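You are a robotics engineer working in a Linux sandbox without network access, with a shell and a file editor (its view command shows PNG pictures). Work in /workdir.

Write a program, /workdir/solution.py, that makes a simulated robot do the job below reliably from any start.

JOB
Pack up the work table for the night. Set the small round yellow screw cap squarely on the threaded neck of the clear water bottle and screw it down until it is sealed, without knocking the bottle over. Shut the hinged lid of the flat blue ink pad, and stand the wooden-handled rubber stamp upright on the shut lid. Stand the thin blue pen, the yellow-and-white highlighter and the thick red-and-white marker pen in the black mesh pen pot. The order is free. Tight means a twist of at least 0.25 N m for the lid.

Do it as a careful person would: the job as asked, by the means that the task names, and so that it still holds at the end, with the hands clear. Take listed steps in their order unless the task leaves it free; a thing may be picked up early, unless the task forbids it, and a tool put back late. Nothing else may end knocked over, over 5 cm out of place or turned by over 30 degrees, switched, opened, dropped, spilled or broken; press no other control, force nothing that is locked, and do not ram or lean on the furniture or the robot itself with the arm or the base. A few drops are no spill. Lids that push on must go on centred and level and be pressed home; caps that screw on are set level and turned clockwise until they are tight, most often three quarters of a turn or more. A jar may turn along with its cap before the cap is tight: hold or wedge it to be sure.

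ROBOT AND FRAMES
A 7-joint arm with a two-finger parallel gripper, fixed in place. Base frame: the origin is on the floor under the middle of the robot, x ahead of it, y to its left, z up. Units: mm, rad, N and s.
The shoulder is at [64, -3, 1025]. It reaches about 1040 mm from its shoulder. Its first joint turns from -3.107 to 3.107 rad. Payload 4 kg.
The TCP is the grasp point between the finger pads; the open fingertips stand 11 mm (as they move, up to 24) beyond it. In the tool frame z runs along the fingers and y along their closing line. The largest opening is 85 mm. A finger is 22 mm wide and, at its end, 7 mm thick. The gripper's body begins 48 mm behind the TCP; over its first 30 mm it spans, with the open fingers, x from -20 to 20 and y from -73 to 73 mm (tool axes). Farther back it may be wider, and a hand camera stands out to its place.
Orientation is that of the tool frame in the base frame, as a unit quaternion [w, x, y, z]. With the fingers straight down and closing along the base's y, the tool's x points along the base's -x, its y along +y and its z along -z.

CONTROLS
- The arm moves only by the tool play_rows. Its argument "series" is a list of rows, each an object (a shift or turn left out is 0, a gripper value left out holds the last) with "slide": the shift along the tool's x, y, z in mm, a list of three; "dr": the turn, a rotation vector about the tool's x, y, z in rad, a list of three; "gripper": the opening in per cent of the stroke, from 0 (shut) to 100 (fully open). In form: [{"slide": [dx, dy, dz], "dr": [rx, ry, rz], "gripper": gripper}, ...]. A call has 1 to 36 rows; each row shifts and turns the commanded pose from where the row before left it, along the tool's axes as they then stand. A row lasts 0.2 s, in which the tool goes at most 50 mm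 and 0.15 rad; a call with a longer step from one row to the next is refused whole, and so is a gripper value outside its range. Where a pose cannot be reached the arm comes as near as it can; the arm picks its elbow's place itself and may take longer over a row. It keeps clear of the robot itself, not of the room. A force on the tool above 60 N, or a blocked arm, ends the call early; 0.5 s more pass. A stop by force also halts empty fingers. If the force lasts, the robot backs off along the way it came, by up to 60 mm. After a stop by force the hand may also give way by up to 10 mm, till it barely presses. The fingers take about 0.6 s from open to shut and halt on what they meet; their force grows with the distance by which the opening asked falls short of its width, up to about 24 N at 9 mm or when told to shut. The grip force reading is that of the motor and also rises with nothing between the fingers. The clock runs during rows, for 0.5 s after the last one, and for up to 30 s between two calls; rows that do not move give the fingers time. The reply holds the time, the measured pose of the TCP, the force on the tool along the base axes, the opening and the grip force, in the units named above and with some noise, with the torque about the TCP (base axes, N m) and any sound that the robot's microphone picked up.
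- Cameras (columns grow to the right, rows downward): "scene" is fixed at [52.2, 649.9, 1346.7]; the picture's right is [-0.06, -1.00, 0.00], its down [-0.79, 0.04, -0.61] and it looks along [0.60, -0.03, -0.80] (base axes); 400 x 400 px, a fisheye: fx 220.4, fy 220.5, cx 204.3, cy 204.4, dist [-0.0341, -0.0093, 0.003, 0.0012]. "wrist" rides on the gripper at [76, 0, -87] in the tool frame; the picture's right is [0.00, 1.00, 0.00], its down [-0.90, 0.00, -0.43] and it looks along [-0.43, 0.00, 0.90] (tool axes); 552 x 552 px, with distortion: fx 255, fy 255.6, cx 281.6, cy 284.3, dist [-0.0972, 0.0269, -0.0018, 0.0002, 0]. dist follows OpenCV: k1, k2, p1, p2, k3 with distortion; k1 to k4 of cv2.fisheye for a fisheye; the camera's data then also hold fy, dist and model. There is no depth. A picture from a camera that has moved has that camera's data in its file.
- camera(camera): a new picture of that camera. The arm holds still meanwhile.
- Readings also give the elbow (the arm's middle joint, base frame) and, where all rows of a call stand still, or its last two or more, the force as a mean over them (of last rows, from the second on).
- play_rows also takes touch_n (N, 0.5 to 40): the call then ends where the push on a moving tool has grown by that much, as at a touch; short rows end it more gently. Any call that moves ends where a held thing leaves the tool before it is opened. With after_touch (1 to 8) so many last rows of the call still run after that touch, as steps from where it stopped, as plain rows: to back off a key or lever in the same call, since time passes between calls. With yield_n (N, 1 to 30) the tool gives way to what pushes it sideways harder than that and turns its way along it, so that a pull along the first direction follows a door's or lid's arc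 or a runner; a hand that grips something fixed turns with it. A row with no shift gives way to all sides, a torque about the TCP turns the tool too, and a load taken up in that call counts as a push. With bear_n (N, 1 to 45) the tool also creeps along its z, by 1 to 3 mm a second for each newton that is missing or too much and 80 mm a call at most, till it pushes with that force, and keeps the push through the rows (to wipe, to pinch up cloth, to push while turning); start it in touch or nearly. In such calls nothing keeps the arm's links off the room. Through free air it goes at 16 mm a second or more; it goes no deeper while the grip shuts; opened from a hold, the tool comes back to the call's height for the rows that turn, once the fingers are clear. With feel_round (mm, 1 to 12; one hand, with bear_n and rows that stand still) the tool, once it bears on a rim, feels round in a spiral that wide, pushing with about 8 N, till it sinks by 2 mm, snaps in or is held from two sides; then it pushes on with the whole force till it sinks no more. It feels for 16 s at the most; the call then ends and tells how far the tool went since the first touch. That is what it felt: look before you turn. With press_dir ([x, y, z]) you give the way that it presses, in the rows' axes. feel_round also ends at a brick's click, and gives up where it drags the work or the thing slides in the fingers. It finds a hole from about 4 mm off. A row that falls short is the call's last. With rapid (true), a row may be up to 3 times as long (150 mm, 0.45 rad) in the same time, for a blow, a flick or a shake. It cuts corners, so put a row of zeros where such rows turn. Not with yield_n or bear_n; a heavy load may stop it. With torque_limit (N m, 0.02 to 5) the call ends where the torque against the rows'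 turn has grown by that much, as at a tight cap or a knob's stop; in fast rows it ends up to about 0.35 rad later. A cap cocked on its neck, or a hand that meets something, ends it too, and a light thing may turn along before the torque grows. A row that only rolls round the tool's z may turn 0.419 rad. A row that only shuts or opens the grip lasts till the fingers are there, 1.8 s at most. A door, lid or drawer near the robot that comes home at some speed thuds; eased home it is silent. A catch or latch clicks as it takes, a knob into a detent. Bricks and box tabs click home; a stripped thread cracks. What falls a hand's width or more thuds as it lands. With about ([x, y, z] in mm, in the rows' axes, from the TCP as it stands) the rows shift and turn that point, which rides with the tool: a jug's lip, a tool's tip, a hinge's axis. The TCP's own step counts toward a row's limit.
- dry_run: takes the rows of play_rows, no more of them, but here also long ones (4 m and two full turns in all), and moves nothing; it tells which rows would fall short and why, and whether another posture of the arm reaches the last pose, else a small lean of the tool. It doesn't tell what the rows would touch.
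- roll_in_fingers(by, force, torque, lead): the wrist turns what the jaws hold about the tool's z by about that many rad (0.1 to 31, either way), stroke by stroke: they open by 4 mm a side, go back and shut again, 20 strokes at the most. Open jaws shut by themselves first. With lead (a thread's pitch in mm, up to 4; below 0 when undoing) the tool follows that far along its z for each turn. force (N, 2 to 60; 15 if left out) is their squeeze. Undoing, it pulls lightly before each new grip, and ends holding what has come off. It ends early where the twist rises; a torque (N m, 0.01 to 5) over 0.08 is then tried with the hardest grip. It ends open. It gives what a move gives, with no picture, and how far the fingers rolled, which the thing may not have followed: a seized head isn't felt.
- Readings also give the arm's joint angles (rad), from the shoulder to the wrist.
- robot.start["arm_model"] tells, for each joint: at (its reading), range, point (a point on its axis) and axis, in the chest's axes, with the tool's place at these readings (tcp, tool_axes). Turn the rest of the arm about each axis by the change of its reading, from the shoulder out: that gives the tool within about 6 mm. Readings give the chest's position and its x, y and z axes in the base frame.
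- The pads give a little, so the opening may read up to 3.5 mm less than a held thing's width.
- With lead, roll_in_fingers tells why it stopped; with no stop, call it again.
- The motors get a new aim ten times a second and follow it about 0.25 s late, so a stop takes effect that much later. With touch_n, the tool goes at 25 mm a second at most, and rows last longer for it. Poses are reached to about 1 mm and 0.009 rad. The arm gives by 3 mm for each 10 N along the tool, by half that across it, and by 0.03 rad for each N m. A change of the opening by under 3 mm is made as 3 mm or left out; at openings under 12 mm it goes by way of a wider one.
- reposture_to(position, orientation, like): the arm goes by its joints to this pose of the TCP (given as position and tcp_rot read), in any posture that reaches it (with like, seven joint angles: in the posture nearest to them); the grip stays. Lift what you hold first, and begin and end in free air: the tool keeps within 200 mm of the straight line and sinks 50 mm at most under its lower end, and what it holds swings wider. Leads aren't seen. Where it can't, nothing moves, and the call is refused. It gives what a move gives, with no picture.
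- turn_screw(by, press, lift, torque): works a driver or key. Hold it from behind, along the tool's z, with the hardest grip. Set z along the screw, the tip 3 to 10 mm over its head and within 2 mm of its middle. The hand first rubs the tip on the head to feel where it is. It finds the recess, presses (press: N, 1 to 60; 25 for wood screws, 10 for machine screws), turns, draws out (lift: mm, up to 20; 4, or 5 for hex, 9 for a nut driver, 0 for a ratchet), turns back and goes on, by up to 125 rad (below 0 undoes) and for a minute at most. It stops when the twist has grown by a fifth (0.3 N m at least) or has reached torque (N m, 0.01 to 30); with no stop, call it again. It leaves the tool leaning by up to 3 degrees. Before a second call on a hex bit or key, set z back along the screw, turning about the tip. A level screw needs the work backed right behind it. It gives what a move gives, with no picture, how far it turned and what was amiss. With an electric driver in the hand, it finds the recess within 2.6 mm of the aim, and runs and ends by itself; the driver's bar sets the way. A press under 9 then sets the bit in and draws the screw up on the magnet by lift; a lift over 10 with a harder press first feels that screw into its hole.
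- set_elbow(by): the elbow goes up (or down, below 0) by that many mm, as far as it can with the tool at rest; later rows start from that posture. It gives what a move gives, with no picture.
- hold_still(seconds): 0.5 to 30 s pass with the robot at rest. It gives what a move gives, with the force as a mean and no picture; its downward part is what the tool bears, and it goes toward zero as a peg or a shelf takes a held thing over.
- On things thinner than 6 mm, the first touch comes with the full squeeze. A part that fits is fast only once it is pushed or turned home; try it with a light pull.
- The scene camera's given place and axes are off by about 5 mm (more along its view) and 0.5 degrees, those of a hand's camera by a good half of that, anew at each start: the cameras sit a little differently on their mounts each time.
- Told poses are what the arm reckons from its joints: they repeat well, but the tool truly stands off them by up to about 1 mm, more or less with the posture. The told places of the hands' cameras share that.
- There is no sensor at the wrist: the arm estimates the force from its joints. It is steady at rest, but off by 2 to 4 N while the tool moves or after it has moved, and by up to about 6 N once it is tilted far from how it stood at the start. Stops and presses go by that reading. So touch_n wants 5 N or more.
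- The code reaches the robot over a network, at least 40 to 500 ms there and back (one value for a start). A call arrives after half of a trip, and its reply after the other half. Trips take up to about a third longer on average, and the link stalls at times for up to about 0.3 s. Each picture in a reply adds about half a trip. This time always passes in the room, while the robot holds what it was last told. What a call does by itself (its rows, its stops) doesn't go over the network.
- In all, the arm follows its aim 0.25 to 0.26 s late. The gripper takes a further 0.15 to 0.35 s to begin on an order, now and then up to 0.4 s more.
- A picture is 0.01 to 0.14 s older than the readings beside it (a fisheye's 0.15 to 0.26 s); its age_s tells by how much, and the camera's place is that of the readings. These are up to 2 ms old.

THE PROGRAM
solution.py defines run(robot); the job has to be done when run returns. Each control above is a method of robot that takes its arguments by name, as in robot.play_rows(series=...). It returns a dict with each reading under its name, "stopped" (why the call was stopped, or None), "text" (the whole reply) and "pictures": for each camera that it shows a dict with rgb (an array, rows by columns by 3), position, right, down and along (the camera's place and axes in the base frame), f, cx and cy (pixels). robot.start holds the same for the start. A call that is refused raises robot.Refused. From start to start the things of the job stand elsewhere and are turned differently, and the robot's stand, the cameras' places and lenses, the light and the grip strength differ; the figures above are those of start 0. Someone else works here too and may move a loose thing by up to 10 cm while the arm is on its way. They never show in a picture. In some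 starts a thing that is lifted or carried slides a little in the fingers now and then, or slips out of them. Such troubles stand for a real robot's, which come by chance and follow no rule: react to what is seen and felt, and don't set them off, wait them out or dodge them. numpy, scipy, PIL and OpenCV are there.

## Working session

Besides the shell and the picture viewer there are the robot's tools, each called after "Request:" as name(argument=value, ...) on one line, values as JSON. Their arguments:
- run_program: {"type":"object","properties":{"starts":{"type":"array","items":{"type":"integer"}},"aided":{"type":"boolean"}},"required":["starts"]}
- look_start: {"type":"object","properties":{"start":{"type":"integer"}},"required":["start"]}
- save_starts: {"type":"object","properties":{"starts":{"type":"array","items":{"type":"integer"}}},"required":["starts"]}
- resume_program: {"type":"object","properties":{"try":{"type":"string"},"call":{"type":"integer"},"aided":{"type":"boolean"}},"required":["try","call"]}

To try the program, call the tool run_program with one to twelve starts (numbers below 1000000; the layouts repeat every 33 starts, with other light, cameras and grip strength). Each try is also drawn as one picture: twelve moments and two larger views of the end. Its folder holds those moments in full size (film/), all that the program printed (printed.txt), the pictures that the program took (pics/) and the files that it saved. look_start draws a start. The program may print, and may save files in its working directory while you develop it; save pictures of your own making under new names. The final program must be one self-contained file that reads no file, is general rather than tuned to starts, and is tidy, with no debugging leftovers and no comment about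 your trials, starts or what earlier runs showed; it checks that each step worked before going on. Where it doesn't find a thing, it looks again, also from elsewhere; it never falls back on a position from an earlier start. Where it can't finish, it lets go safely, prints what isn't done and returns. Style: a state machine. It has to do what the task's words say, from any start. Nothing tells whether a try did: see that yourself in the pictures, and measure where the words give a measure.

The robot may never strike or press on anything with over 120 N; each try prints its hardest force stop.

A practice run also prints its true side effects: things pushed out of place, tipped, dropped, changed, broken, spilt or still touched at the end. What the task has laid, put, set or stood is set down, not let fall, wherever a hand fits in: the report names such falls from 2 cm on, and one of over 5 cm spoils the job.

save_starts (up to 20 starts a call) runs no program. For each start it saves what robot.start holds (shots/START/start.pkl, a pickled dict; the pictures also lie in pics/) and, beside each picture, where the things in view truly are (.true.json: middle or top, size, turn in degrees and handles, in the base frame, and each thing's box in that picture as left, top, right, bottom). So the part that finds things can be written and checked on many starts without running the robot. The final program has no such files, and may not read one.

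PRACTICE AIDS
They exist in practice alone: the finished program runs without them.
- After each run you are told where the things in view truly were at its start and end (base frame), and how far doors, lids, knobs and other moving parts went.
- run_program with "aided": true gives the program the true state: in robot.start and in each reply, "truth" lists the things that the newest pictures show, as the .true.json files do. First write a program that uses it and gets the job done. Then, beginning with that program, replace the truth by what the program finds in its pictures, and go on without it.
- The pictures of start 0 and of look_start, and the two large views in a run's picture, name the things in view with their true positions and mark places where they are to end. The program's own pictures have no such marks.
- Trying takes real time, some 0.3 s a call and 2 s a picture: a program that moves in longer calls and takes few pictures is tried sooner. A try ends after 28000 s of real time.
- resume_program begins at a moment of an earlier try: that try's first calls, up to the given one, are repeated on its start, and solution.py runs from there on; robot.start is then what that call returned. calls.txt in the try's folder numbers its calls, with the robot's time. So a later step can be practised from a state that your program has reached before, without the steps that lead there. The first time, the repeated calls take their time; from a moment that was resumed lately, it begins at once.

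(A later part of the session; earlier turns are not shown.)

```bash
cd /workdir && wc -l src/* && cat src/00_head* src/10_geometry* src/20_arm*
```

```text
   24 src/00_head.py
   85 src/10_geometry.py
  205 src/20_arm.py
  165 src/30_planner.py
  149 src/40_camera.py
  122 src/50_things.py
  162 src/60_finding.py
  262 src/70_scene.py
  606 src/80_job.py
 1780 total
"""Pack up the work table: cap on the bottle, stamp on the shut ink pad, pens in the pot.

The hand camera is calibrated against the table top, and each thing is found by fitting its
shape to the colours in the pictures. A state machine then works through the job: it looks
again just before every grasp and every set-down, and checks each step before it goes on.
Units are mm, rad and N, in the base frame unless a name says otherwise.
"""
import itertools
import math
from dataclasses import dataclass, replace

import cv2
import numpy as np
from scipy.ndimage import distance_transform_edt
from scipy.optimize import least_squares, minimize
from scipy.spatial.transform import Rotation

UP = np.array([0.0, 0.0, 1.0])


class Trouble(Exception):
    """A step did not work; the state machine decides what comes next."""


# ---------------------------------------------------------------------------- geometry

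def turn(vector):
    return Rotation.from_rotvec(vector).as_matrix()


def turn_between(first, second):
    """The rotation vector, in base axes, that takes one orientation to another."""
    return Rotation.from_matrix(second @ np.swapaxes(first, -1, -2)).as_rotvec()


def level(heading):
    """The level unit vector with this heading."""
    return np.array([math.cos(heading), math.sin(heading), 0.0])


def at_height(place, z):
    return np.array([place[0], place[1], z], float)


def apart(first, second):
    """The level distance between two places."""
    return math.hypot(first[0] - second[0], first[1] - second[1])


def wrapped(angle):
    return (angle + math.pi) % (2 * math.pi) - math.pi


def bearing(place):
    return math.atan2(place[1], place[0])


def aimed(heading, tilt=0.0):
    """Fingers down, the camera on the side of heading, the tips leaning that way by tilt."""
    upright = np.column_stack([level(heading), level(heading - math.pi / 2), -UP])
    return upright @ turn([0.0, tilt, 0.0])


@dataclass(frozen=True)
class Pose:
    p: np.ndarray
    R: np.ndarray

    @staticmethod
    def putting(tool_point, place, R):
        """The pose with orientation R that brings a point of the tool to a place."""
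        return Pose(np.asarray(place, float) - R @ np.asarray(tool_point, float), R)

    def to_base(self, points):
        return np.asarray(points, float) @ self.R.T + self.p

    def to_tool(self, points):
        return (np.asarray(points, float) - self.p) @ self.R

    def carrying(self, inner):
        """Where something is that has the pose inner in these axes."""
        return Pose(self.to_base(inner.p), self.R @ inner.R)

    def seeing(self, other):
        """Another pose, in these axes."""
        return Pose(self.to_tool(other.p), self.R.T @ other.R)

    def shifted(self, by):
        return Pose(self.p + by, self.R)

    def raised(self, by):
        return self.shifted(by * UP)

    def backed(self, by):
        return self.shifted(-by * self.R[:, 2])

    def swung(self, vector, about):
        rotation = turn(vector)
        return Pose(about + rotation @ (self.p - about), rotation @ self.R)

    def towards(self, other, share):
        return Pose(self.p + share * (other.p - self.p),
                    turn(share * turn_between(self.R, other.R)) @ self.R)

    def off(self, other):
        """The distance and the angle to another pose."""
        return np.linalg.norm(other.p - self.p), np.linalg.norm(turn_between(self.R, other.R))


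# ---------------------------------------------------------------------------- the arm

STROKE = 85.0
EMPTY = 4.0
FINGER_HALF_WIDTH = 11.0
PALM = np.array([0.0, 0.0, -48.0])
PALM_HALF_WIDTH = 20.0
HAND_CAMERA = np.array([76.0, 0.0, -87.0])
JOINT_STIFFNESS = np.array([8.6, 8.6, 11.0, 11.0, 15.0, 15.0, 15.0]) * 1e5   # N mm for each rad
HAND_GIVE, HAND_BEND = np.array([0.15, 0.15, 0.3]), 3e-5                    # mm for each N, rad for each N mm
GREATEST_LAG = 31.5                                                         # beyond this, an arm at rest is "blocked"


def fingertip(width):
    """How far the fingertips stand beyond the TCP: they move on an arc as they close."""
    return 11.0 + 0.935 * (math.sqrt(57.15 ** 2 - (width / 2 - 4.9) ** 2) - 43.04)


def lowest_tip(pose, width):
    """The height of the lowest corner of the fingertips."""
    return pose.to_base([(side * FINGER_HALF_WIDTH, 0.0, fingertip(width)) for side in (-1, 1)])[:, 2].min()


class Kinematics:
    """Forward and inverse kinematics from the robot's own description, for many postures at once."""

    def __init__(self, start):
        model = start["arm_model"]
        chest, origin = np.array(start["chest axes"]).T, np.array(start["chest position"])
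        self.axes = np.array(model["axis"]) @ chest.T
        self.axes /= np.linalg.norm(self.axes, axis=1)[:, None]
        self.points = np.array(model["point"]) @ chest.T + origin
        self.readings = np.array(model["at"])
        self.limits = np.array(model["range"])
        self.tcp = chest @ model["tcp"] + origin
        self.tool = chest @ np.array(model["tool_axes"]).T
        tcp, tool, joints, _ = (part[0] for part in self.forward(np.zeros((1, 7))))
        self.straight_tool = tool
        self.shoulder = at_height(joints[0], joints[1, 2])
        self.upper_arm, self.forearm, self.hand = np.diff([*joints[[1, 3, 5], 2], tcp[2]])

    def forward(self, q):
        """The TCP, the tool's axes, and each joint's place and axis."""
        R, shift = np.tile(np.eye(3), (len(q), 1, 1)), np.zeros((len(q), 3))
        joints, axes = [], []
        for i, (axis, point) in enumerate(zip(self.axes, self.points)):
            joints.append(R @ point + shift)
            axes.append(R @ axis)
            R = R @ turn(np.outer(q[:, i] - self.readings[i], axis))
            shift = joints[-1] - R @ point
        return R @ self.tcp + shift, R @ self.tool, np.stack(joints, 1), np.stack(axes, 1)

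    def pose(self, q):
        tcp, tool, _, _ = self.forward(q[None])
        return Pose(tcp[0], tool[0])

    def give(self, q, point):
        """How far the TCP shifts and turns for each newton that pushes a point of the tool up."""
        tcp, tool, joints, axes = (part[0] for part in self.forward(q[None]))
        place = tcp + tool @ point
        bends = np.sum(axes * np.cross(place - joints, UP), axis=1) / JOINT_STIFFNESS
        return (bends @ np.cross(axes, tcp - joints) + tool @ (HAND_GIVE * tool[2]),
                bends @ axes + HAND_BEND * np.cross(place - tcp, UP))

    def solve(self, p, R, q, steps, keep_elbow=False):
        """The postures nearest to q that reach the poses, and whether they do so with room to spare."""
        for step in range(steps + 1):
            tcp, tool, joints, axes = self.forward(q)
            error = np.hstack([(p - tcp) / 300.0, turn_between(tool, R)])
            if step == steps:
                break
            J = np.concatenate([np.cross(axes, tcp[:, None] - joints) / 300.0, axes], 2)
            if keep_elbow:
                J[:, 2] = 0.0
            gram = np.swapaxes(J, 1, 2) @ J + 3e-4 * np.eye(6)
            change = (J @ np.linalg.solve(gram, error[..., None]))[..., 0]
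            q = q + change * np.minimum(1.0, 0.4 / (np.abs(change).max(1) + 1e-9))[:, None]
        within = ((q > self.limits[:, 0] + 0.1) & (q < self.limits[:, 1] - 0.1)).all(1)
        return q, within & (q[:, 3] > 0.3) & (np.abs(error).max(1) < 0.004)

    def postures(self, p, R, swivel, flip):
        """Elbow-up postures for the poses; swivel sets the elbow aside, flip (1 or -1) bends the wrist."""
        wrist = p - self.hand * R[:, :, 2] - self.shoulder
        a, b = self.upper_arm, self.forearm
        span = np.clip(np.linalg.norm(wrist, axis=1), a - b + 1.0, a + b - 1.0)
        q = np.zeros((len(p), 7))
        q[:, 2] = swivel
        q[:, 3] = np.arccos((span ** 2 - a ** 2 - b ** 2) / (2 * a * b))
        ahead, rise = b * np.sin(q[:, 3]) * np.cos(swivel), a + b * np.cos(q[:, 3])
        aside = -b * np.sin(q[:, 3]) * np.sin(swivel)
        outward = np.sqrt(np.maximum(wrist[:, 0] ** 2 + wrist[:, 1] ** 2 - aside ** 2, 1.0))
        q[:, 0] = np.arctan2(wrist[:, 1], wrist[:, 0]) - np.arctan2(aside, outward)
        q[:, 1] = np.arctan2(outward, wrist[:, 2]) - np.arctan2(ahead, rise)
        forearm = self.forward(q)[1] @ self.straight_tool.T
        M = np.swapaxes(forearm, 1, 2) @ R @ self.straight_tool.T
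        q[:, 4] = -np.arctan2(flip * M[:, 1, 2], flip * M[:, 0, 2])
        q[:, 5] = flip * np.arccos(np.clip(M[:, 2, 2], -1.0, 1.0))
        q[:, 6] = -np.arctan2(flip * M[:, 2, 1], -flip * M[:, 2, 0])
        return self.solve(p, R, q, 6, keep_elbow=True)


class Arm:
    """The robot's controls in terms of poses. It keeps the readings and the pose last commanded."""

    def __init__(self, robot):
        self.robot = robot
        self.carrying = False
        self.clicked = False
        self.read(robot.start)
        self.aim = self.pose
        self.opening = self.width

    def read(self, reply):
        w, x, y, z = reply["tcp_rot"]
        self.pose = Pose(np.array(reply["position"]), Rotation.from_quat([x, y, z, w]).as_matrix())
        self.q = np.array(reply["joint angles"])
        self.force = np.array(reply.get("mean force", reply["ft_force"]))
        self.torque = np.array(reply["torque"])
        self.width = reply["width"]
        self.stopped = reply["stopped"]
        self.clicked |= "heard: click" in reply["text"]
        note(self, reply)  #DEV
        if self.stopped:
            self.aim = self.pose
        if self.carrying and (self.width < EMPTY or "left the tool" in (self.stopped or "")):
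            self.carrying = False
            raise Trouble("it slipped out of the fingers")

    def play(self, poses, **options):
        """Play one row for each pose; tell whether the call was stopped on the way."""
        for first in range(0, len(poses), 36):
            rows = []
            for pose in poses[first:first + 36]:
                rows.append({"slide": self.aim.to_tool(pose.p).tolist(),
                             "dr": (turn_between(self.aim.R, pose.R) @ self.aim.R).tolist()})
                self.aim = pose
            self.read(self.robot.play_rows(series=rows, **options))
            if self.stopped:
                return True
        return False

    def steps_to(self, goal, step):
        distance, angle = self.aim.off(goal)
        count = max(1, math.ceil(distance / step), math.ceil(angle / 0.1))
        return [self.aim.towards(goal, (i + 1) / count) for i in range(count)]

    def check_arrival(self):
        distance, angle = self.pose.off(self.aim)
        if self.stopped or distance > 5.0 or angle > 0.04:
            say("off", distance, angle, self.pose.p - self.aim.p, turn_between(self.aim.R, self.pose.R), self.q, self.force)  #DEV
            self.aim = self.pose
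            raise Trouble("the hand did not get where it was sent")

    def move(self, goal, step=25.0):
        """Go in a straight line through free air."""
        self.play(self.steps_to(goal, step))
        self.check_arrival()

    def move_exactly(self, goal, step=25.0, within=0.7):
        self.move(goal, step)
        for _ in range(3):
            if self.pose.off(goal)[0] < within:
                break
            self.aim = self.aim.towards(self.pose, 0.6)
            self.move(goal)

    def withdraw(self, by, step=12.0):
        """Leave a contact by this shift, and take the commanded pose from the readings again."""
        self.play(self.steps_to(self.aim.shifted(by), step) + [self.aim.shifted(by)])
        self.aim = self.pose

    def feel_to(self, goal, force=6.0, step=3.0):
        """Go gently towards goal; tell whether something was touched on the way."""
        return self.play(self.steps_to(goal, step), touch_n=force)

    def bear(self, force, poses):
        """Go through the poses while pushing straight down."""
        return self.play(poses, bear_n=force, press_dir=(-UP @ self.aim.R).tolist())

    def open_to(self, opening):
        if abs(opening - self.opening) > 0.5:
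            self.opening, self.carrying = opening, False
            self.read(self.robot.play_rows(series=[{"gripper": 100.0 * opening / STROKE}] * 2))

    def shut(self):
        self.open_to(0.0)

    def rest(self, seconds=0.5):
        self.read(self.robot.hold_still(seconds=seconds))

    def take_posture(self, q, pose):
        """Go by the joints to the posture q, which has this pose; tell whether the arm took it."""
        x, y, z, w = Rotation.from_matrix(pose.R).as_quat().tolist()
        try:
            reply = self.robot.reposture_to(position=pose.p.tolist(), orientation=[w, x, y, z], like=q.tolist())
        except self.robot.Refused:
            say("refused", self.q, q, pose.p)  #DEV
            return False
        self.aim = pose
        self.read(reply)
        self.check_arrival()
        if np.abs(self.q - q).max() > 0.3: say("other posture", self.q, q)  #DEV
        return np.abs(self.q - q).max() < 0.3
```

```bash
cd /workdir && cat src/80_job*
```

```text
# ---------------------------------------------------------------------------- ways to handle the things

PEN_GRIPS = (114.0, 102.0, 85.0, 65.0, 45.0, 25.0)
FLIP_TILT = 0.95


def grasps(seen):
    """Ways to grip a loose thing as it rests: each a cost, and poses of the hand that all hold it alike."""
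    form, origin, axis = seen.form, seen.pose.p, seen.pose.R[:, 2]
    tip = fingertip(form.width)
    if form is STAMP:
        for tilt in (0.0, 0.25, 0.45, 0.65, 0.85):
            yield 3.0 * tilt, [Pose.putting((0.0, 0.0, 6.0), origin, aimed(heading, tilt)) for heading in HEADINGS]
    elif form in (CAP, OPEN_CAP):
        for tilt in (0.0, 0.25, 0.4, 0.55, 0.7, FLIP_TILT):
            inset = FINGER_HALF_WIDTH * max(1.0 - tilt / 0.7, 0.1)
            place = at_height(origin, seen.support + 1.5 + inset * math.sin(tilt))
            yield 8.0 * tilt, [Pose.putting((inset - FINGER_HALF_WIDTH, 0.0, tip), place, aimed(heading, tilt))
                               for heading in HEADINGS]
    elif form is CAP_ON_EDGE:
        for side, (tilt, point) in itertools.product((1.0, -1.0), ((FLIP_TILT, (6.0, 0.0, tip)), (0.0, (0.0, 0.0, tip - 8.0)))):
            yield 3.0 - 3.0 * side, [Pose.putting(point, origin - 2.0 * side * axis, aimed(bearing(-side * axis), tilt))]
    else:
        if form is LYING_STAMP:
            spots = [(0.0, origin, -axis)]
        else:
            spots = [((PEN_GRIPS[0] - grip) / 6.0 + 0.5 * ((end > 0) != (form is THIN_PEN)),
                      origin + (form.radius - grip) * end * axis, end * axis)
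                     for grip in PEN_GRIPS for end in (-1.0, 1.0) if end * axis[2] < 0.4]
        for (cost, place, down), tilt in itertools.product(spots, (0.0, 0.3, 0.45, 0.6, 0.85)):
            corner = (-FINGER_HALF_WIDTH * (tilt > 0.0), 0.0, tip)
            yield cost + 3.0 * abs(tilt - 0.45), [Pose.putting(corner, place - min(form.rest - 1.0, 11.0) * UP,
                                                               aimed(bearing(down), tilt))]


def pick_path(grasp):
    return [grasp.backed(110.0), grasp.raised(28.0), grasp, grasp.raised(30.0), grasp.raised(30.0).backed(60.0)]


def centring_paths(grasp, cap):
    """Paths that first grip the cap from straight above, at right angles to the grasp that lifts it."""
    along = Pose.putting((0.0, 0.0, fingertip(CAP.width)), cap - 5.0 * UP, aimed(bearing(grasp.R[:, 0])))
    for side in (-1.0, 1.0):
        across, half = (along.swung(side * share * math.pi * UP, cap) for share in (0.5, 0.25))
        yield [*pick_path(across)[:3], half, along, *pick_path(grasp)[2:]]


def stroke(middle, about, span):
    """The poses of one clockwise stroke about an upright axis, with middle halfway through."""
    return [middle.swung(-angle * UP, about) for angle in np.linspace(-span / 2, span / 2, 3 + int(span / 0.7))]


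def looks_at_neck(neck, R):
    """Three poses over the neck that differ by quarter turns about the hand's axis; the last has orientation R."""
    look = Pose.putting((0.0, 0.0, 92.0), neck, R)
    return [look.swung(share * math.pi * R[:, 2], look.p) for share in (1.0, 0.5, 0.0)]


def lid_ways(scene):
    """Come down behind the lid with shut fingers, and follow it round its hinge."""
    seen = scene.known[PAD]
    tip = box((-FINGER_HALF_WIDTH, FINGER_HALF_WIDTH), (-7.5, 7.5), (fingertip(0.0) - 12.0, fingertip(0.0)))
    back = seen.pose.R[:, 1]
    plans = []
    for quarter, tilt in itertools.product(np.arange(0.0, 4.0, 0.5), (0.0, -0.25, 0.25, -0.5, 0.5, 0.7)):
        heading = seen.heading + quarter * math.pi / 2
        R, arc = aimed(heading, tilt), []
        for angle in np.linspace(seen.lid, 0.0, 12):
            lid = seen.pose.carrying(lid_pose(angle))
            pose = Pose.putting((0.0, 0.0, fingertip(0.0)), lid.to_base((0.0, -58.0, 0.0)), R)
            arc.append(pose.shifted((LID_THICKNESS - lid.to_tool(pose.to_base(tip))[:, 2].min()) * lid.R[:, 2]))
        over_lid = max(R[:, 2] @ back, 0.0)
        behind = arc[0].shifted((16.0 + 25.0 * over_lid) * back)
        look = Pose.putting(HAND_CAMERA, seen.pose.p + 250.0 * UP - 150.0 * math.tan(tilt) * level(heading), R)
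        plans.append(Plan([look, behind.raised(45.0), behind, *arc], 2.0 * abs(tilt) + 4.0 * over_lid + quarter % 1.0))
    return plans


def stamp_ways(scene, hold):
    plans = []
    for heading in HEADINGS:
        stand = hold.setting(scene.place(PAD, PAD_HEIGHT + STAMP.rest), heading)
        look = stand.raised(100.0).shifted(60.0 * (stand.R[:, 2] @ level(heading) - 1.0) * level(heading))
        plans.append(Plan([look, stand.raised(30.0), stand, stand.backed(70.0)]))
    return plans


def pen_ways(scene, hold):
    """Lower the pen into the freest part of the pot, the fingers staying above its rim."""
    pot, plans = scene.place(POT), []
    hand = np.vstack([finger_balls(hold.form.width + 12.0), hold.balls()])
    for heading in HEADINGS:
        middle = hold.setting(pot + (POT_FLOOR + hold.form.radius) * UP, heading, (0.0, math.pi))
        short = scene.table + POT_RIM + 4.0 - lowest_tip(middle, hold.form.width)
        if short > 12.0:
            return []
        choices = []
        for angle in HEADINGS[::2]:
            stand = middle.shifted(17.0 * level(angle) + max(short, 0.0) * UP)
            balls = stand.to_base(hand[:, :3]) - pot
            gaps = np.linalg.norm(balls[:, None, :2] - scene.in_pot, axis=2) - hand[:, 3:]
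            gap = gaps[balls[:, 2] - hand[:, 3] < PEN_TOPS].min(initial=30.0)
            choices.append((3.0 * math.exp(-gap / 8.0) - 0.05 * math.cos(angle - heading), stand))
        cost, stand = min(choices, key=lambda choice: choice[0])
        above = stand.raised(150.0)
        for side in (-1.0, 1.0):
            look = above.swung(0.55 * above.R[:, 1], above.p).shifted(75.0 * side * above.R[:, 1])
            plans.append(Plan([look, above, stand.raised(75.0), stand, stand.backed(60.0)], cost))
    return plans


def cap_ways(scene, hold):
    """Look at the neck from two sides, then come down on it and turn as far as the arm can."""
    seat, plans = scene.place(BOTTLE, CAP_SEAT + CAP.rest), []
    for heading, span in itertools.product(HEADINGS, (3.8, 1.8, 0.8)):
        poses = stroke(hold.setting(seat, heading), seat, span)
        plans.append(Plan([*looks_at_neck(scene.place(BOTTLE, BOTTLE.rest), poses[0].R), poses[0].raised(25.0), *poses],
                          1.0 / span, span))
    return plans


def palm_ways(scene):
    """Press on the cap with the palm, flat or, at arm's length, with its edge; then turn."""
    top, plans = scene.place(BOTTLE, SEALED_TOP), []
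    for heading, (tilt, span) in itertools.product(HEADINGS, ((0.0, 2.0), (0.0, 0.9), (0.3, 0.9), (0.45, 0.9), (0.6, 0.9))):
        if DEV.get("tilt", tilt) != tilt: continue  #DEV
        point = PALM - (PALM_HALF_WIDTH * (tilt > 0.0), 0.0, 0.0)
        poses = stroke(Pose.putting(point, top, aimed(heading, tilt)), top, span)
        plans.append(Plan([*looks_at_neck(top, poses[0].R), poses[0].raised(15.0), *poses],
                          8.0 * tilt + 2.0 / span, (point, span)))
    return plans


def table_ways(scene, hold, form):
    """Set the thing down in this form, where it was taken or where a loose thing lay at first."""
    plans, middle = [], np.mean(scene.free_places, axis=0)
    for place, heading in itertools.product([hold.origin, *scene.free_places], HEADINGS):
        stand = hold.setting(at_height(place, scene.table + form.rest), heading, (form.pitch, -form.pitch))
        short = scene.table + 1.0 - lowest_tip(stand, form.width)
        if short < 8.0 and (place is not hold.origin or place[2] < scene.table + hold.form.rest + 4.0):
            stand = stand.raised(max(short, 0.0))
            poses = [stand.raised(35.0), stand, stand.raised(35.0).backed(50.0)]
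            if form is CAP_ON_EDGE:
                poses += [stand.swung(share * math.pi * stand.R[:, 1], stand.to_base(hold.pose.p)) for share in (0.25, 0.5)]
            cost = apart(place, hold.origin) / 100.0 if form is not hold.form else apart(place, middle) / 100.0
            plans.append(Plan(poses, cost))
    return plans


def quarter_turn_ways(scene, hold):
    """Turn a cap that lies open side up onto its edge, and one on its edge onto its rim."""
    return table_ways(scene, hold, CAP_ON_EDGE if hold.form is OPEN_CAP else CAP)


# ---------------------------------------------------------------------------- the job

TASKS = {PAD: "shutting the ink pad", CAP: "sealing the bottle", STAMP: "standing the stamp on the pad",
         **{pen: f"standing the {pen.name} in the pot" for pen in PENS}}
GOALS = {PAD: PAD, CAP: BOTTLE, STAMP: PAD, **dict.fromkeys(PENS, POT)}
TRIES = 8
TIGHT = 0.25
PALM_FORCE = 48.0
THREAD_PITCH, THREAD_TURN = 4.0, 1.5 * math.pi
SEAT_SEARCH = [(distance, angle) for distance, count in ((0.0, 1), (1.5, 6), (2.9, 10))
               for angle in np.linspace(-math.pi, math.pi, count, endpoint=False)]


class Job:
    """The state machine. Each state is a method that does one step, checks it and returns the next state.

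    survey -> choose -> shut_lid
                     -> pick -> set_cap -> screw_cap -> tighten_cap
                             -> set_stamp, stand_pen, or put_down (to turn it over or to grip it better)
                     -> search (for a thing that is not where it was)
                     -> review, when nothing is left to do
    Each branch leads back to choose; a Trouble in any state leads there by way of recover.
    """

    def __init__(self, robot):
        self.scene = Scene(robot)
        self.arm = self.scene.arm
        self.task = None
        self.done = set()
        self.reviewed = False
        self.failures = dict.fromkeys([None, *TASKS], 0)
        self.forms = {PAD: PAD, BOTTLE: BOTTLE, POT: POT}
        self.screwed = 0.0
        self.span = 0.0

    def run(self):
        state = self.survey
        while state:
            say("==", state.__name__, self.task.name if self.task else "")  #DEV
            try:
                state = state()
            except Trouble as trouble:
                print(f"Trouble with {TASKS.get(self.task, 'looking round')}: {trouble}.")
                say("TROUBLE", trouble)  #DEV
                self.failures[self.task] += 1
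                state = self.recover if self.failures[self.task] < TRIES + 3 else None
                if DEV.get("stop"): return  #DEV
        self.let_go()
        for task, words in TASKS.items():
            if task.name not in DEV.get("tasks", [task.name]): continue  #DEV
            if task not in self.done:
                print(f"Not done: {words}.")

    # ---- choosing what to do

    def survey(self):
        scene = self.scene
        views = scene.survey()
        for thing in (BOTTLE, POT, *TASKS):
            scene.accept(thing, search([thing], views, scene.table, WORK_MIDDLE, WORK_REACH))
        scene.free_places = [seen.pose.p for thing, seen in scene.known.items() if thing.width]
        if not scene.free_places:
            raise Trouble("none of the loose things is to be seen")
        return self.choose

    def choose(self):
        scene = self.scene
        if not scene.free_places:
            return self.survey if self.failures[None] < 3 else None
        tasks = [task for task in TASKS if task not in self.done and self.failures[task] < TRIES
                 and (task is not STAMP or PAD in self.done)]
        tasks = [task for task in tasks if task.name in DEV.get("tasks", [task.name])]  #DEV
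        if not tasks:
            self.task = None
            return None if self.reviewed or self.failures[None] >= TRIES else self.review
        self.reviewed = False
        self.task = min(tasks, key=lambda task: self.failures[task] // 3)
        if self.missing():
            return self.search
        if self.task is PAD:
            return self.shut_lid
        return self.tighten_cap if self.task is CAP and self.forms[BOTTLE] is CAPPED_BOTTLE else self.pick

    def missing(self):
        """The things that the task needs and whose places are not known."""
        on_bottle = self.task is CAP and self.forms[BOTTLE] is CAPPED_BOTTLE
        needed = [BOTTLE] if on_bottle else [GOALS[self.task], self.task]
        return [thing for thing in needed if thing not in self.scene.known]

    def change_form(self, thing, form):
        self.forms[thing] = form
        self.scene.known[thing] = replace(self.scene.known[thing], form=form)

    def search(self):
        scene, thing = self.scene, self.missing()[0]
        if thing in PENS and thing in scene.lost and apart(scene.lost[thing], scene.place(POT)) < 100.0:
            if thing in scene.look_into_pot():
                return self.finish_task
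        forms = {PAD: (PAD, SHUT_PAD), BOTTLE: (BOTTLE, CAPPED_BOTTLE), **FALLEN_FORMS}.get(thing, (thing,))
        if not scene.locate(thing, forms):
            if thing is CAP:
                scene.lose(BOTTLE, scene.place(BOTTLE))
            raise Trouble(f"the {thing.name} is not to be seen")
        if thing in self.forms:
            self.forms[thing] = scene.known[thing].form
        if self.forms[PAD] is PAD:
            self.done -= {PAD, STAMP}
        return self.choose

    def finish_task(self):
        self.done.add(self.task)
        return self.choose

    def review(self):
        """Look once more at all that was done, and take up again what does not hold."""
        scene = self.scene
        undone = set()
        if CAP in self.done and not scene.track(BOTTLE, scene.look_round(scene.place(BOTTLE, SEALED_TOP), 220.0)):
            scene.lose(BOTTLE, scene.place(BOTTLE))
            undone.add(CAP)
        if STAMP in self.done and not self.stamp_stands():
            undone.add(STAMP)
        if self.done.intersection(PENS) and POT in scene.known:
            for pen in self.done.intersection(PENS) - scene.look_into_pot():
                scene.lose(pen, scene.place(POT))
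                undone.add(pen)
        for task in undone:
            self.failures[task] += 1
        self.done -= undone
        self.reviewed = True
        return self.choose

    def recover(self):
        """Get the hand clear. A thing that is still held is set down; one that has slipped will be looked for."""
        arm, scene = self.arm, self.scene
        arm.carrying = False
        if scene.hold:
            arm.rest(1.0)
            arm.carrying = arm.width > EMPTY
            if not arm.carrying:
                scene.lose(self.task, arm.pose.to_base(scene.hold.pose.p))
                scene.hold = None
        elif arm.opening == 0.0 and arm.width > EMPTY:
            arm.open_to(min(arm.width + 16.0, STROKE))
        in_pot = self.task in PENS and scene.hold and POT in scene.known and apart(arm.pose.p, scene.place(POT)) < 70.0
        rise = scene.table + (280.0 if in_pot or self.near_bottle() else 110.0) - arm.pose.p[2]
        if rise > 0.0:
            arm.withdraw(rise * UP)
        if scene.hold:
            return self.delivery()[2] if self.failures[self.task] % 2 and not self.missing_goal() else self.put_down
        return self.choose

    def missing_goal(self):
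        return GOALS[self.task] not in self.scene.known

    def near_bottle(self):
        return BOTTLE in self.scene.known and apart(self.arm.pose.p, self.scene.place(BOTTLE)) < 50.0

    def let_go(self):
        """Should a thing still be held at the end, lower it onto whatever is below and let go."""
        arm = self.arm
        if self.scene.hold:
            arm.carrying = False
            arm.feel_to(arm.aim.raised(self.scene.table - arm.aim.p[2]), step=5.0)
            arm.open_to(self.scene.hold.form.width + 20.0)
            arm.withdraw(100.0 * UP)

    # ---- picking up and setting down

    def delivery(self, form=None):
        """For the held thing: how to plan the next step, what that step is meant to touch, and its state."""
        form = form or self.scene.hold.form
        if form in (OPEN_CAP, CAP_ON_EDGE):
            return quarter_turn_ways, [], self.turn_cap
        ways, state = {CAP: (cap_ways, self.set_cap), STAMP: (stamp_ways, self.set_stamp)}.get(
            self.task, (pen_ways, self.stand_pen))
        return ways, [GOALS[self.task]], state

    def pick_ways(self):
        """Grasps that suit the next step as well. Failing those, any grasp, to move the thing to a better place."""
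        scene, seen = self.scene, self.scene.known[self.task]
        ways, touched, state = self.delivery(seen.form)
        plans, best = [], np.inf
        for cost, poses in sorted(grasps(seen), key=lambda group: group[0]):
            if best < cost + 2.0:
                break
            if not scene.rank([Plan(pick_path(grasp)) for grasp in poses], [self.task]):
                continue
            plans += [Plan(pick_path(grasp), cost + 20.0, self.put_down) for grasp in poses]
            hold = Hold(seen, poses[0])
            onward = scene.rank(ways(scene, hold), [self.task, *touched], hold)
            if onward:
                paths = [path for grasp in poses for path in centring_paths(grasp, seen.pose.p)] \
                    if seen.form is CAP else map(pick_path, poses)
                direct = [Plan(path, cost + onward[0].cost, state) for path in paths]
                best = min([best] + [plan.cost for plan in scene.rank(direct, [self.task])[:1]])
                plans += direct
        return plans

    def pick(self):
        arm, scene, thing = self.arm, self.scene, self.task
        arm.open_to(thing.width + 21.0)
        plan = scene.approach(thing, self.pick_ways, without=[thing])
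        rise = self.come_down(plan.poses[2])
        *poses, lifted, away = (pose.raised(rise) for pose in plan.poses[2:])
        if len(poses) > 1:
            self.centre_cap(poses)
        else:
            self.grip()
        scene.hold, arm.carrying = Hold(scene.known.pop(thing), arm.pose), True
        scene.photograph()
        arm.move(lifted, 10.0)
        arm.move(away)
        if plan.detail == self.put_down:
            self.failures[thing] += 1
        return plan.detail

    def come_down(self, grasp):
        """Lower the open fingers round the thing, and return how much higher than planned they have to stay.

        Where they are to end near the table, they touch it first, to learn its height.
        """
        arm, scene = self.arm, self.scene
        on_table = lowest_tip(grasp, self.task.width) < scene.table + 4.0
        goal = grasp.raised(scene.table - lowest_tip(grasp, arm.opening)) if on_table else grasp
        arm.move_exactly(grasp.raised(28.0))
        touched = (arm.feel_to(goal.raised(7.0), force=7.0, step=5.0)
                   or arm.feel_to(goal.raised(-11.0 if on_table else 0.0), step=1.5))
        rise = arm.pose.p[2] - goal.p[2]
        say("came down", touched, rise, arm.force)  #DEV
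        if rise > 5.0:
            scene.lose(self.task, goal.p)
            raise Trouble("a finger came down on something")
        if on_table and not touched:
            raise Trouble("the fingers did not find the table")
        if on_table:
            scene.note_table(scene.table + rise)
        elif touched:
            rise += 3.0
        arm.move_exactly(grasp.raised(rise))
        return rise

    def grip(self):
        self.arm.shut()
        say("grip", self.arm.width, self.arm.force)  #DEV
        if not -4.5 < self.arm.width - self.task.width < 3.5:
            self.scene.lose(self.task, self.arm.pose.p)
            raise Trouble("the fingers did not close on it squarely")

    def centre_cap(self, poses):
        """Grip the cap twice, at right angles, so that it ends centred in the hand both ways."""
        arm, scene = self.arm, self.scene
        self.grip()
        first = arm.pose
        arm.open_to(CAP.width + 18.0)
        for pose in poses[1:]:
            arm.move(pose)
        arm.move_exactly(poses[-1])
        self.grip()
        lines = np.array([first.R[:, 1], arm.pose.R[:, 1], UP])
        x, y, _ = np.linalg.solve(lines, np.sum(lines * [first.p, arm.pose.p, scene.known[CAP].pose.p], axis=1))
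        scene.known[CAP] = replace(scene.known[CAP], x=x, y=y)

    def lower(self, stand, slack):
        """Lower the held thing until it touches, which has to be within slack of the pose stand."""
        arm = self.arm
        touched = arm.feel_to(stand.raised(8.0), step=5.0) or arm.feel_to(stand.raised(-14.0), step=1.5)
        say("lowered", touched, arm.pose.p - stand.p, arm.force)  #DEV
        if not touched or arm.pose.p[2] - stand.p[2] > slack:
            raise Trouble("it did not touch down where it should")

    def release(self, away):
        """Let go of what stands on its support, and draw the hand away by this shift."""
        arm, scene = self.arm, self.scene
        scene.lose(self.task, arm.pose.to_base(scene.hold.pose.p))
        opening, scene.hold = scene.hold.form.width + 14.0, None
        arm.open_to(opening)
        arm.withdraw(away)

    def put_down(self, form=None):
        """Set the held thing on the table, to take it up again from there."""
        arm, scene = self.arm, self.scene
        form = form or scene.hold.form
        stand = scene.go(table_ways(scene, scene.hold, form)).poses[1]
        self.lower(stand, 20.0)
        x, y, _ = arm.pose.to_base(scene.hold.pose.p)
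        heading = bearing(arm.pose.to_base(-scene.hold.pose.R[:, 2]) - arm.pose.p) if form.headings > 1 else 0.0
        self.release(40.0 * UP)
        scene.known[self.task] = Sighting(form, x, y, scene.table, heading)
        return self.choose

    def turn_cap(self):
        return self.put_down(CAP_ON_EDGE if self.scene.hold.form is OPEN_CAP else CAP)

    # ---- the ink pad and the stamp

    def shut_lid(self):
        arm, scene = self.arm, self.scene
        arm.shut()
        if self.forms[PAD] is SHUT_PAD:
            return self.finish_task
        _, above, behind, *arc = scene.approach(PAD, lambda: lid_ways(scene), without=[PAD]).poses
        arm.move(above)
        if arm.feel_to(behind, force=7.0, step=5.0):
            raise Trouble("the fingers came down on something")
        arm.clicked = False
        arm.play([step for a, b in zip([behind, *arc], arc[:-1]) for step in (a.towards(b, 0.5), b)], touch_n=15.0)
        arm.feel_to(arc[-1].raised(-8.0), step=2.0)
        for force in (20.0, 42.0):
            arm.bear(force, [arm.aim] * 8)
            say("lid pressed", arm.force, lowest_tip(arm.pose, 0.0) - scene.table, arm.clicked)  #DEV
            if arm.clicked:
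                break
        height = lowest_tip(arm.pose, 0.0) - scene.table
        arm.withdraw(50.0 * UP)
        self.change_form(PAD, SHUT_PAD)
        if abs(height - PAD_HEIGHT) > 6.0 or not scene.track(PAD, [scene.overlook(scene.place(PAD), 260.0)]):
            scene.lose(PAD, scene.place(PAD))
            raise Trouble("the lid is not shut")
        return self.finish_task

    def set_stamp(self):
        arm, scene = self.arm, self.scene
        _, above, stand, _ = scene.approach(PAD, lambda: stamp_ways(scene, scene.hold), without=[PAD]).poses
        arm.move_exactly(above)
        self.lower(stand, 15.0)
        self.release(-70.0 * stand.R[:, 2])
        if not self.stamp_stands():
            raise Trouble("the stamp does not stand on the lid")
        return self.finish_task

    def stamp_stands(self):
        """Look whether the stamp stands upright near the middle of the shut lid."""
        scene = self.scene
        views = scene.look_round(scene.place(PAD, 40.0), 250.0)
        scene.lose(STAMP, scene.place(PAD))
        if not scene.track(PAD, views):
            scene.lose(PAD, scene.place(PAD))
            return False
        return scene.accept(STAMP, search([STAMP], views, scene.table + PAD_HEIGHT, scene.place(PAD), 15.0))

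    # ---- the pens

    def stand_pen(self):
        arm, scene = self.arm, self.scene
        _, above, _, stand, _ = scene.approach(POT, lambda: pen_ways(scene, scene.hold), without=[POT]).poses
        arm.move(above)
        self.lower(stand, 15.0)
        self.release(-60.0 * stand.R[:, 2])
        scene.in_pot = np.vstack([scene.in_pot, (stand.p - scene.place(POT))[:2]])
        if self.task not in scene.look_into_pot():
            raise Trouble("the pen is not seen in the pot")
        return self.finish_task

    # ---- the cap

    def twisting(self, start, point, course):
        """Rows that turn the hand clockwise about a point of it and press that point down.

        The course lists (angle from start, force). Each row leads the hand by as much as the arm gives under
        that force, so that nothing pushes the bottle sideways.
        """
        shift, bend = self.scene.planner.kinematics.give(self.arm.q, point)
        turned_to = [start.swung(-angle * UP, start.to_base(point)) for angle, _ in course]
        return [Pose(pose.p - force * shift, turn(-force * bend) @ pose.R) for pose, (_, force) in zip(turned_to, course)]

    def set_cap(self):
        """Lower the cap onto the neck. Where it lands on the rim, lift it and try a little to one side."""
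        arm, scene = self.arm, self.scene
        plan = scene.approach(BOTTLE, lambda: cap_ways(scene, scene.hold), without=[BOTTLE])
        scene.pinpoint(BOTTLE, plan.poses[:3])
        heading, self.span = bearing(plan.poses[4].R[:, 0]), plan.detail
        seated = scene.hold.setting(scene.place(BOTTLE, CAP_SEAT + CAP.rest), heading)
        arm.move(seated.raised(25.0))
        for distance, angle in SEAT_SEARCH:
            arm.move_exactly(seated.raised(11.0).shifted(distance * level(heading + angle)), 5.0, within=0.4)
            touched = arm.feel_to(arm.aim.raised(-18.0), step=1.2)
            say("cap set", touched, arm.pose.p - seated.p, arm.force, rel_yaw(self))  #DEV
            if not touched:
                break
            if arm.pose.p[2] - seated.p[2] < 3.0:
                x, y, _ = arm.pose.to_base(scene.hold.pose.p)
                scene.known[BOTTLE] = replace(scene.known[BOTTLE], x=x, y=y)
                return self.screw_cap
            arm.withdraw(5.0 * UP, 3.0)
        raise Trouble("the cap does not sit on the neck")

    def screw_cap(self):
        """Start the cap on its thread with the fingers."""
        arm, scene = self.arm, self.scene
        start, point = arm.pose, scene.hold.pose.p
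        course = [(0.0, 5.0), (0.0, 10.0)] + [(angle, 10.0) for angle in np.arange(0.0, self.span, 0.08)]
        rows = self.twisting(start, point, course + [(course[-1][0], force) for force in (5.0, 0.0)])
        arm.play([row.raised(-THREAD_PITCH * min(i * 0.08, self.span) / (2 * math.pi)) for i, row in enumerate(rows)])
        say("stroke", self.span, arm.pose.to_base(point) - scene.place(BOTTLE, CAP.rest), arm.force, rel_yaw(self))  #DEV
        self.screwed = self.span
        self.change_form(BOTTLE, CAPPED_BOTTLE)
        self.release(-60.0 * arm.pose.R[:, 2])
        return self.tighten_cap

    def tighten_cap(self):
        """Turn the cap with the palm, pressing so hard that the table holds the bottle until the cap is tight."""
        arm, scene = self.arm, self.scene
        arm.open_to(STROKE)
        plan = scene.approach(BOTTLE, lambda: palm_ways(scene), without=[BOTTLE])
        correction = scene.pinpoint(BOTTLE, plan.poses[:3])
        (point, span), look, twists = plan.detail, plan.poses[2], []
        top = scene.place(BOTTLE, SEALED_TOP)
        for _ in range(math.ceil((max(THREAD_TURN - self.screwed, 0.0) + 5.5) / span)):
            twists += self.palm_stroke(Pose.putting(point, top, look.R), point, span)
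            self.screwed += span
            arm.move(look)
            arm.rest()
            if not scene.track(BOTTLE, [scene.photograph()]):
                scene.lose(BOTTLE, top)
                raise Trouble("the cap is not seen on the bottle")
            top = scene.place(BOTTLE, SEALED_TOP) + correction
            say("twist", np.mean(twists[-12:]) if twists else 0, len(twists), top, rel_yaw(self))  #DEV
            if self.screwed > THREAD_TURN + 1.5 and len(twists) >= 12 and np.mean(twists[-12:]) > TIGHT + 0.05:
                return self.finish_task
        raise Trouble("the twist on the cap stays too low")

    def palm_stroke(self, start, point, span):
        """One stroke of the palm, ending over where it began. Return the twists felt in its last part."""
        arm = self.arm
        arm.move(start.backed(60.0))
        arm.move_exactly(start.raised(12.0))
        if not arm.feel_to(arm.aim.raised(-22.0), step=1.5) or arm.pose.p[2] - start.p[2] > 5.0:
            raise Trouble("the palm does not meet the cap as it should")
        start = start.raised(arm.pose.p[2] - start.p[2])
        steady = min(PALM_FORCE, GREATEST_LAG / np.linalg.norm(self.scene.planner.kinematics.give(arm.q, point)[0]))
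        firm = max(steady, PALM_FORCE - 5.0)
        stops, twists = np.linspace(0.7 * span, 0.97 * span, round(3.0 * span)), []
        course = [*np.linspace((0.0, 0.0), (0.15 * span, steady), 11)[1:]]
        for angle in np.linspace(0.15 * span, stops[0], 1 + round(5.5 * span))[1:]:
            course.append((angle, firm if 0.3 * span < angle < stops[0] else (firm + steady) / 2))
        course.append((stops[0] + 0.03, steady))
        for part in [course] + [[(angle, steady)] for angle in stops[1:]]:
            if arm.play(self.twisting(start, point, part)):
                break
            twists.append((arm.torque - np.cross(arm.pose.R @ point, arm.force) / 1000.0)[2])
        else:
            say("palm", steady, arm.force, arm.pose.to_base(point) - start.to_base(point), np.array(twists))  #DEV
            arm.play(self.twisting(start, point, np.linspace((stops[-1], steady), (span, 0.0), 9)[1:]))
        arm.withdraw(12.0 * UP, 5.0)
        arm.move(start.raised(12.0))
        arm.move(start.backed(60.0))
        return twists


def run(robot):
    Job(robot).run()
```

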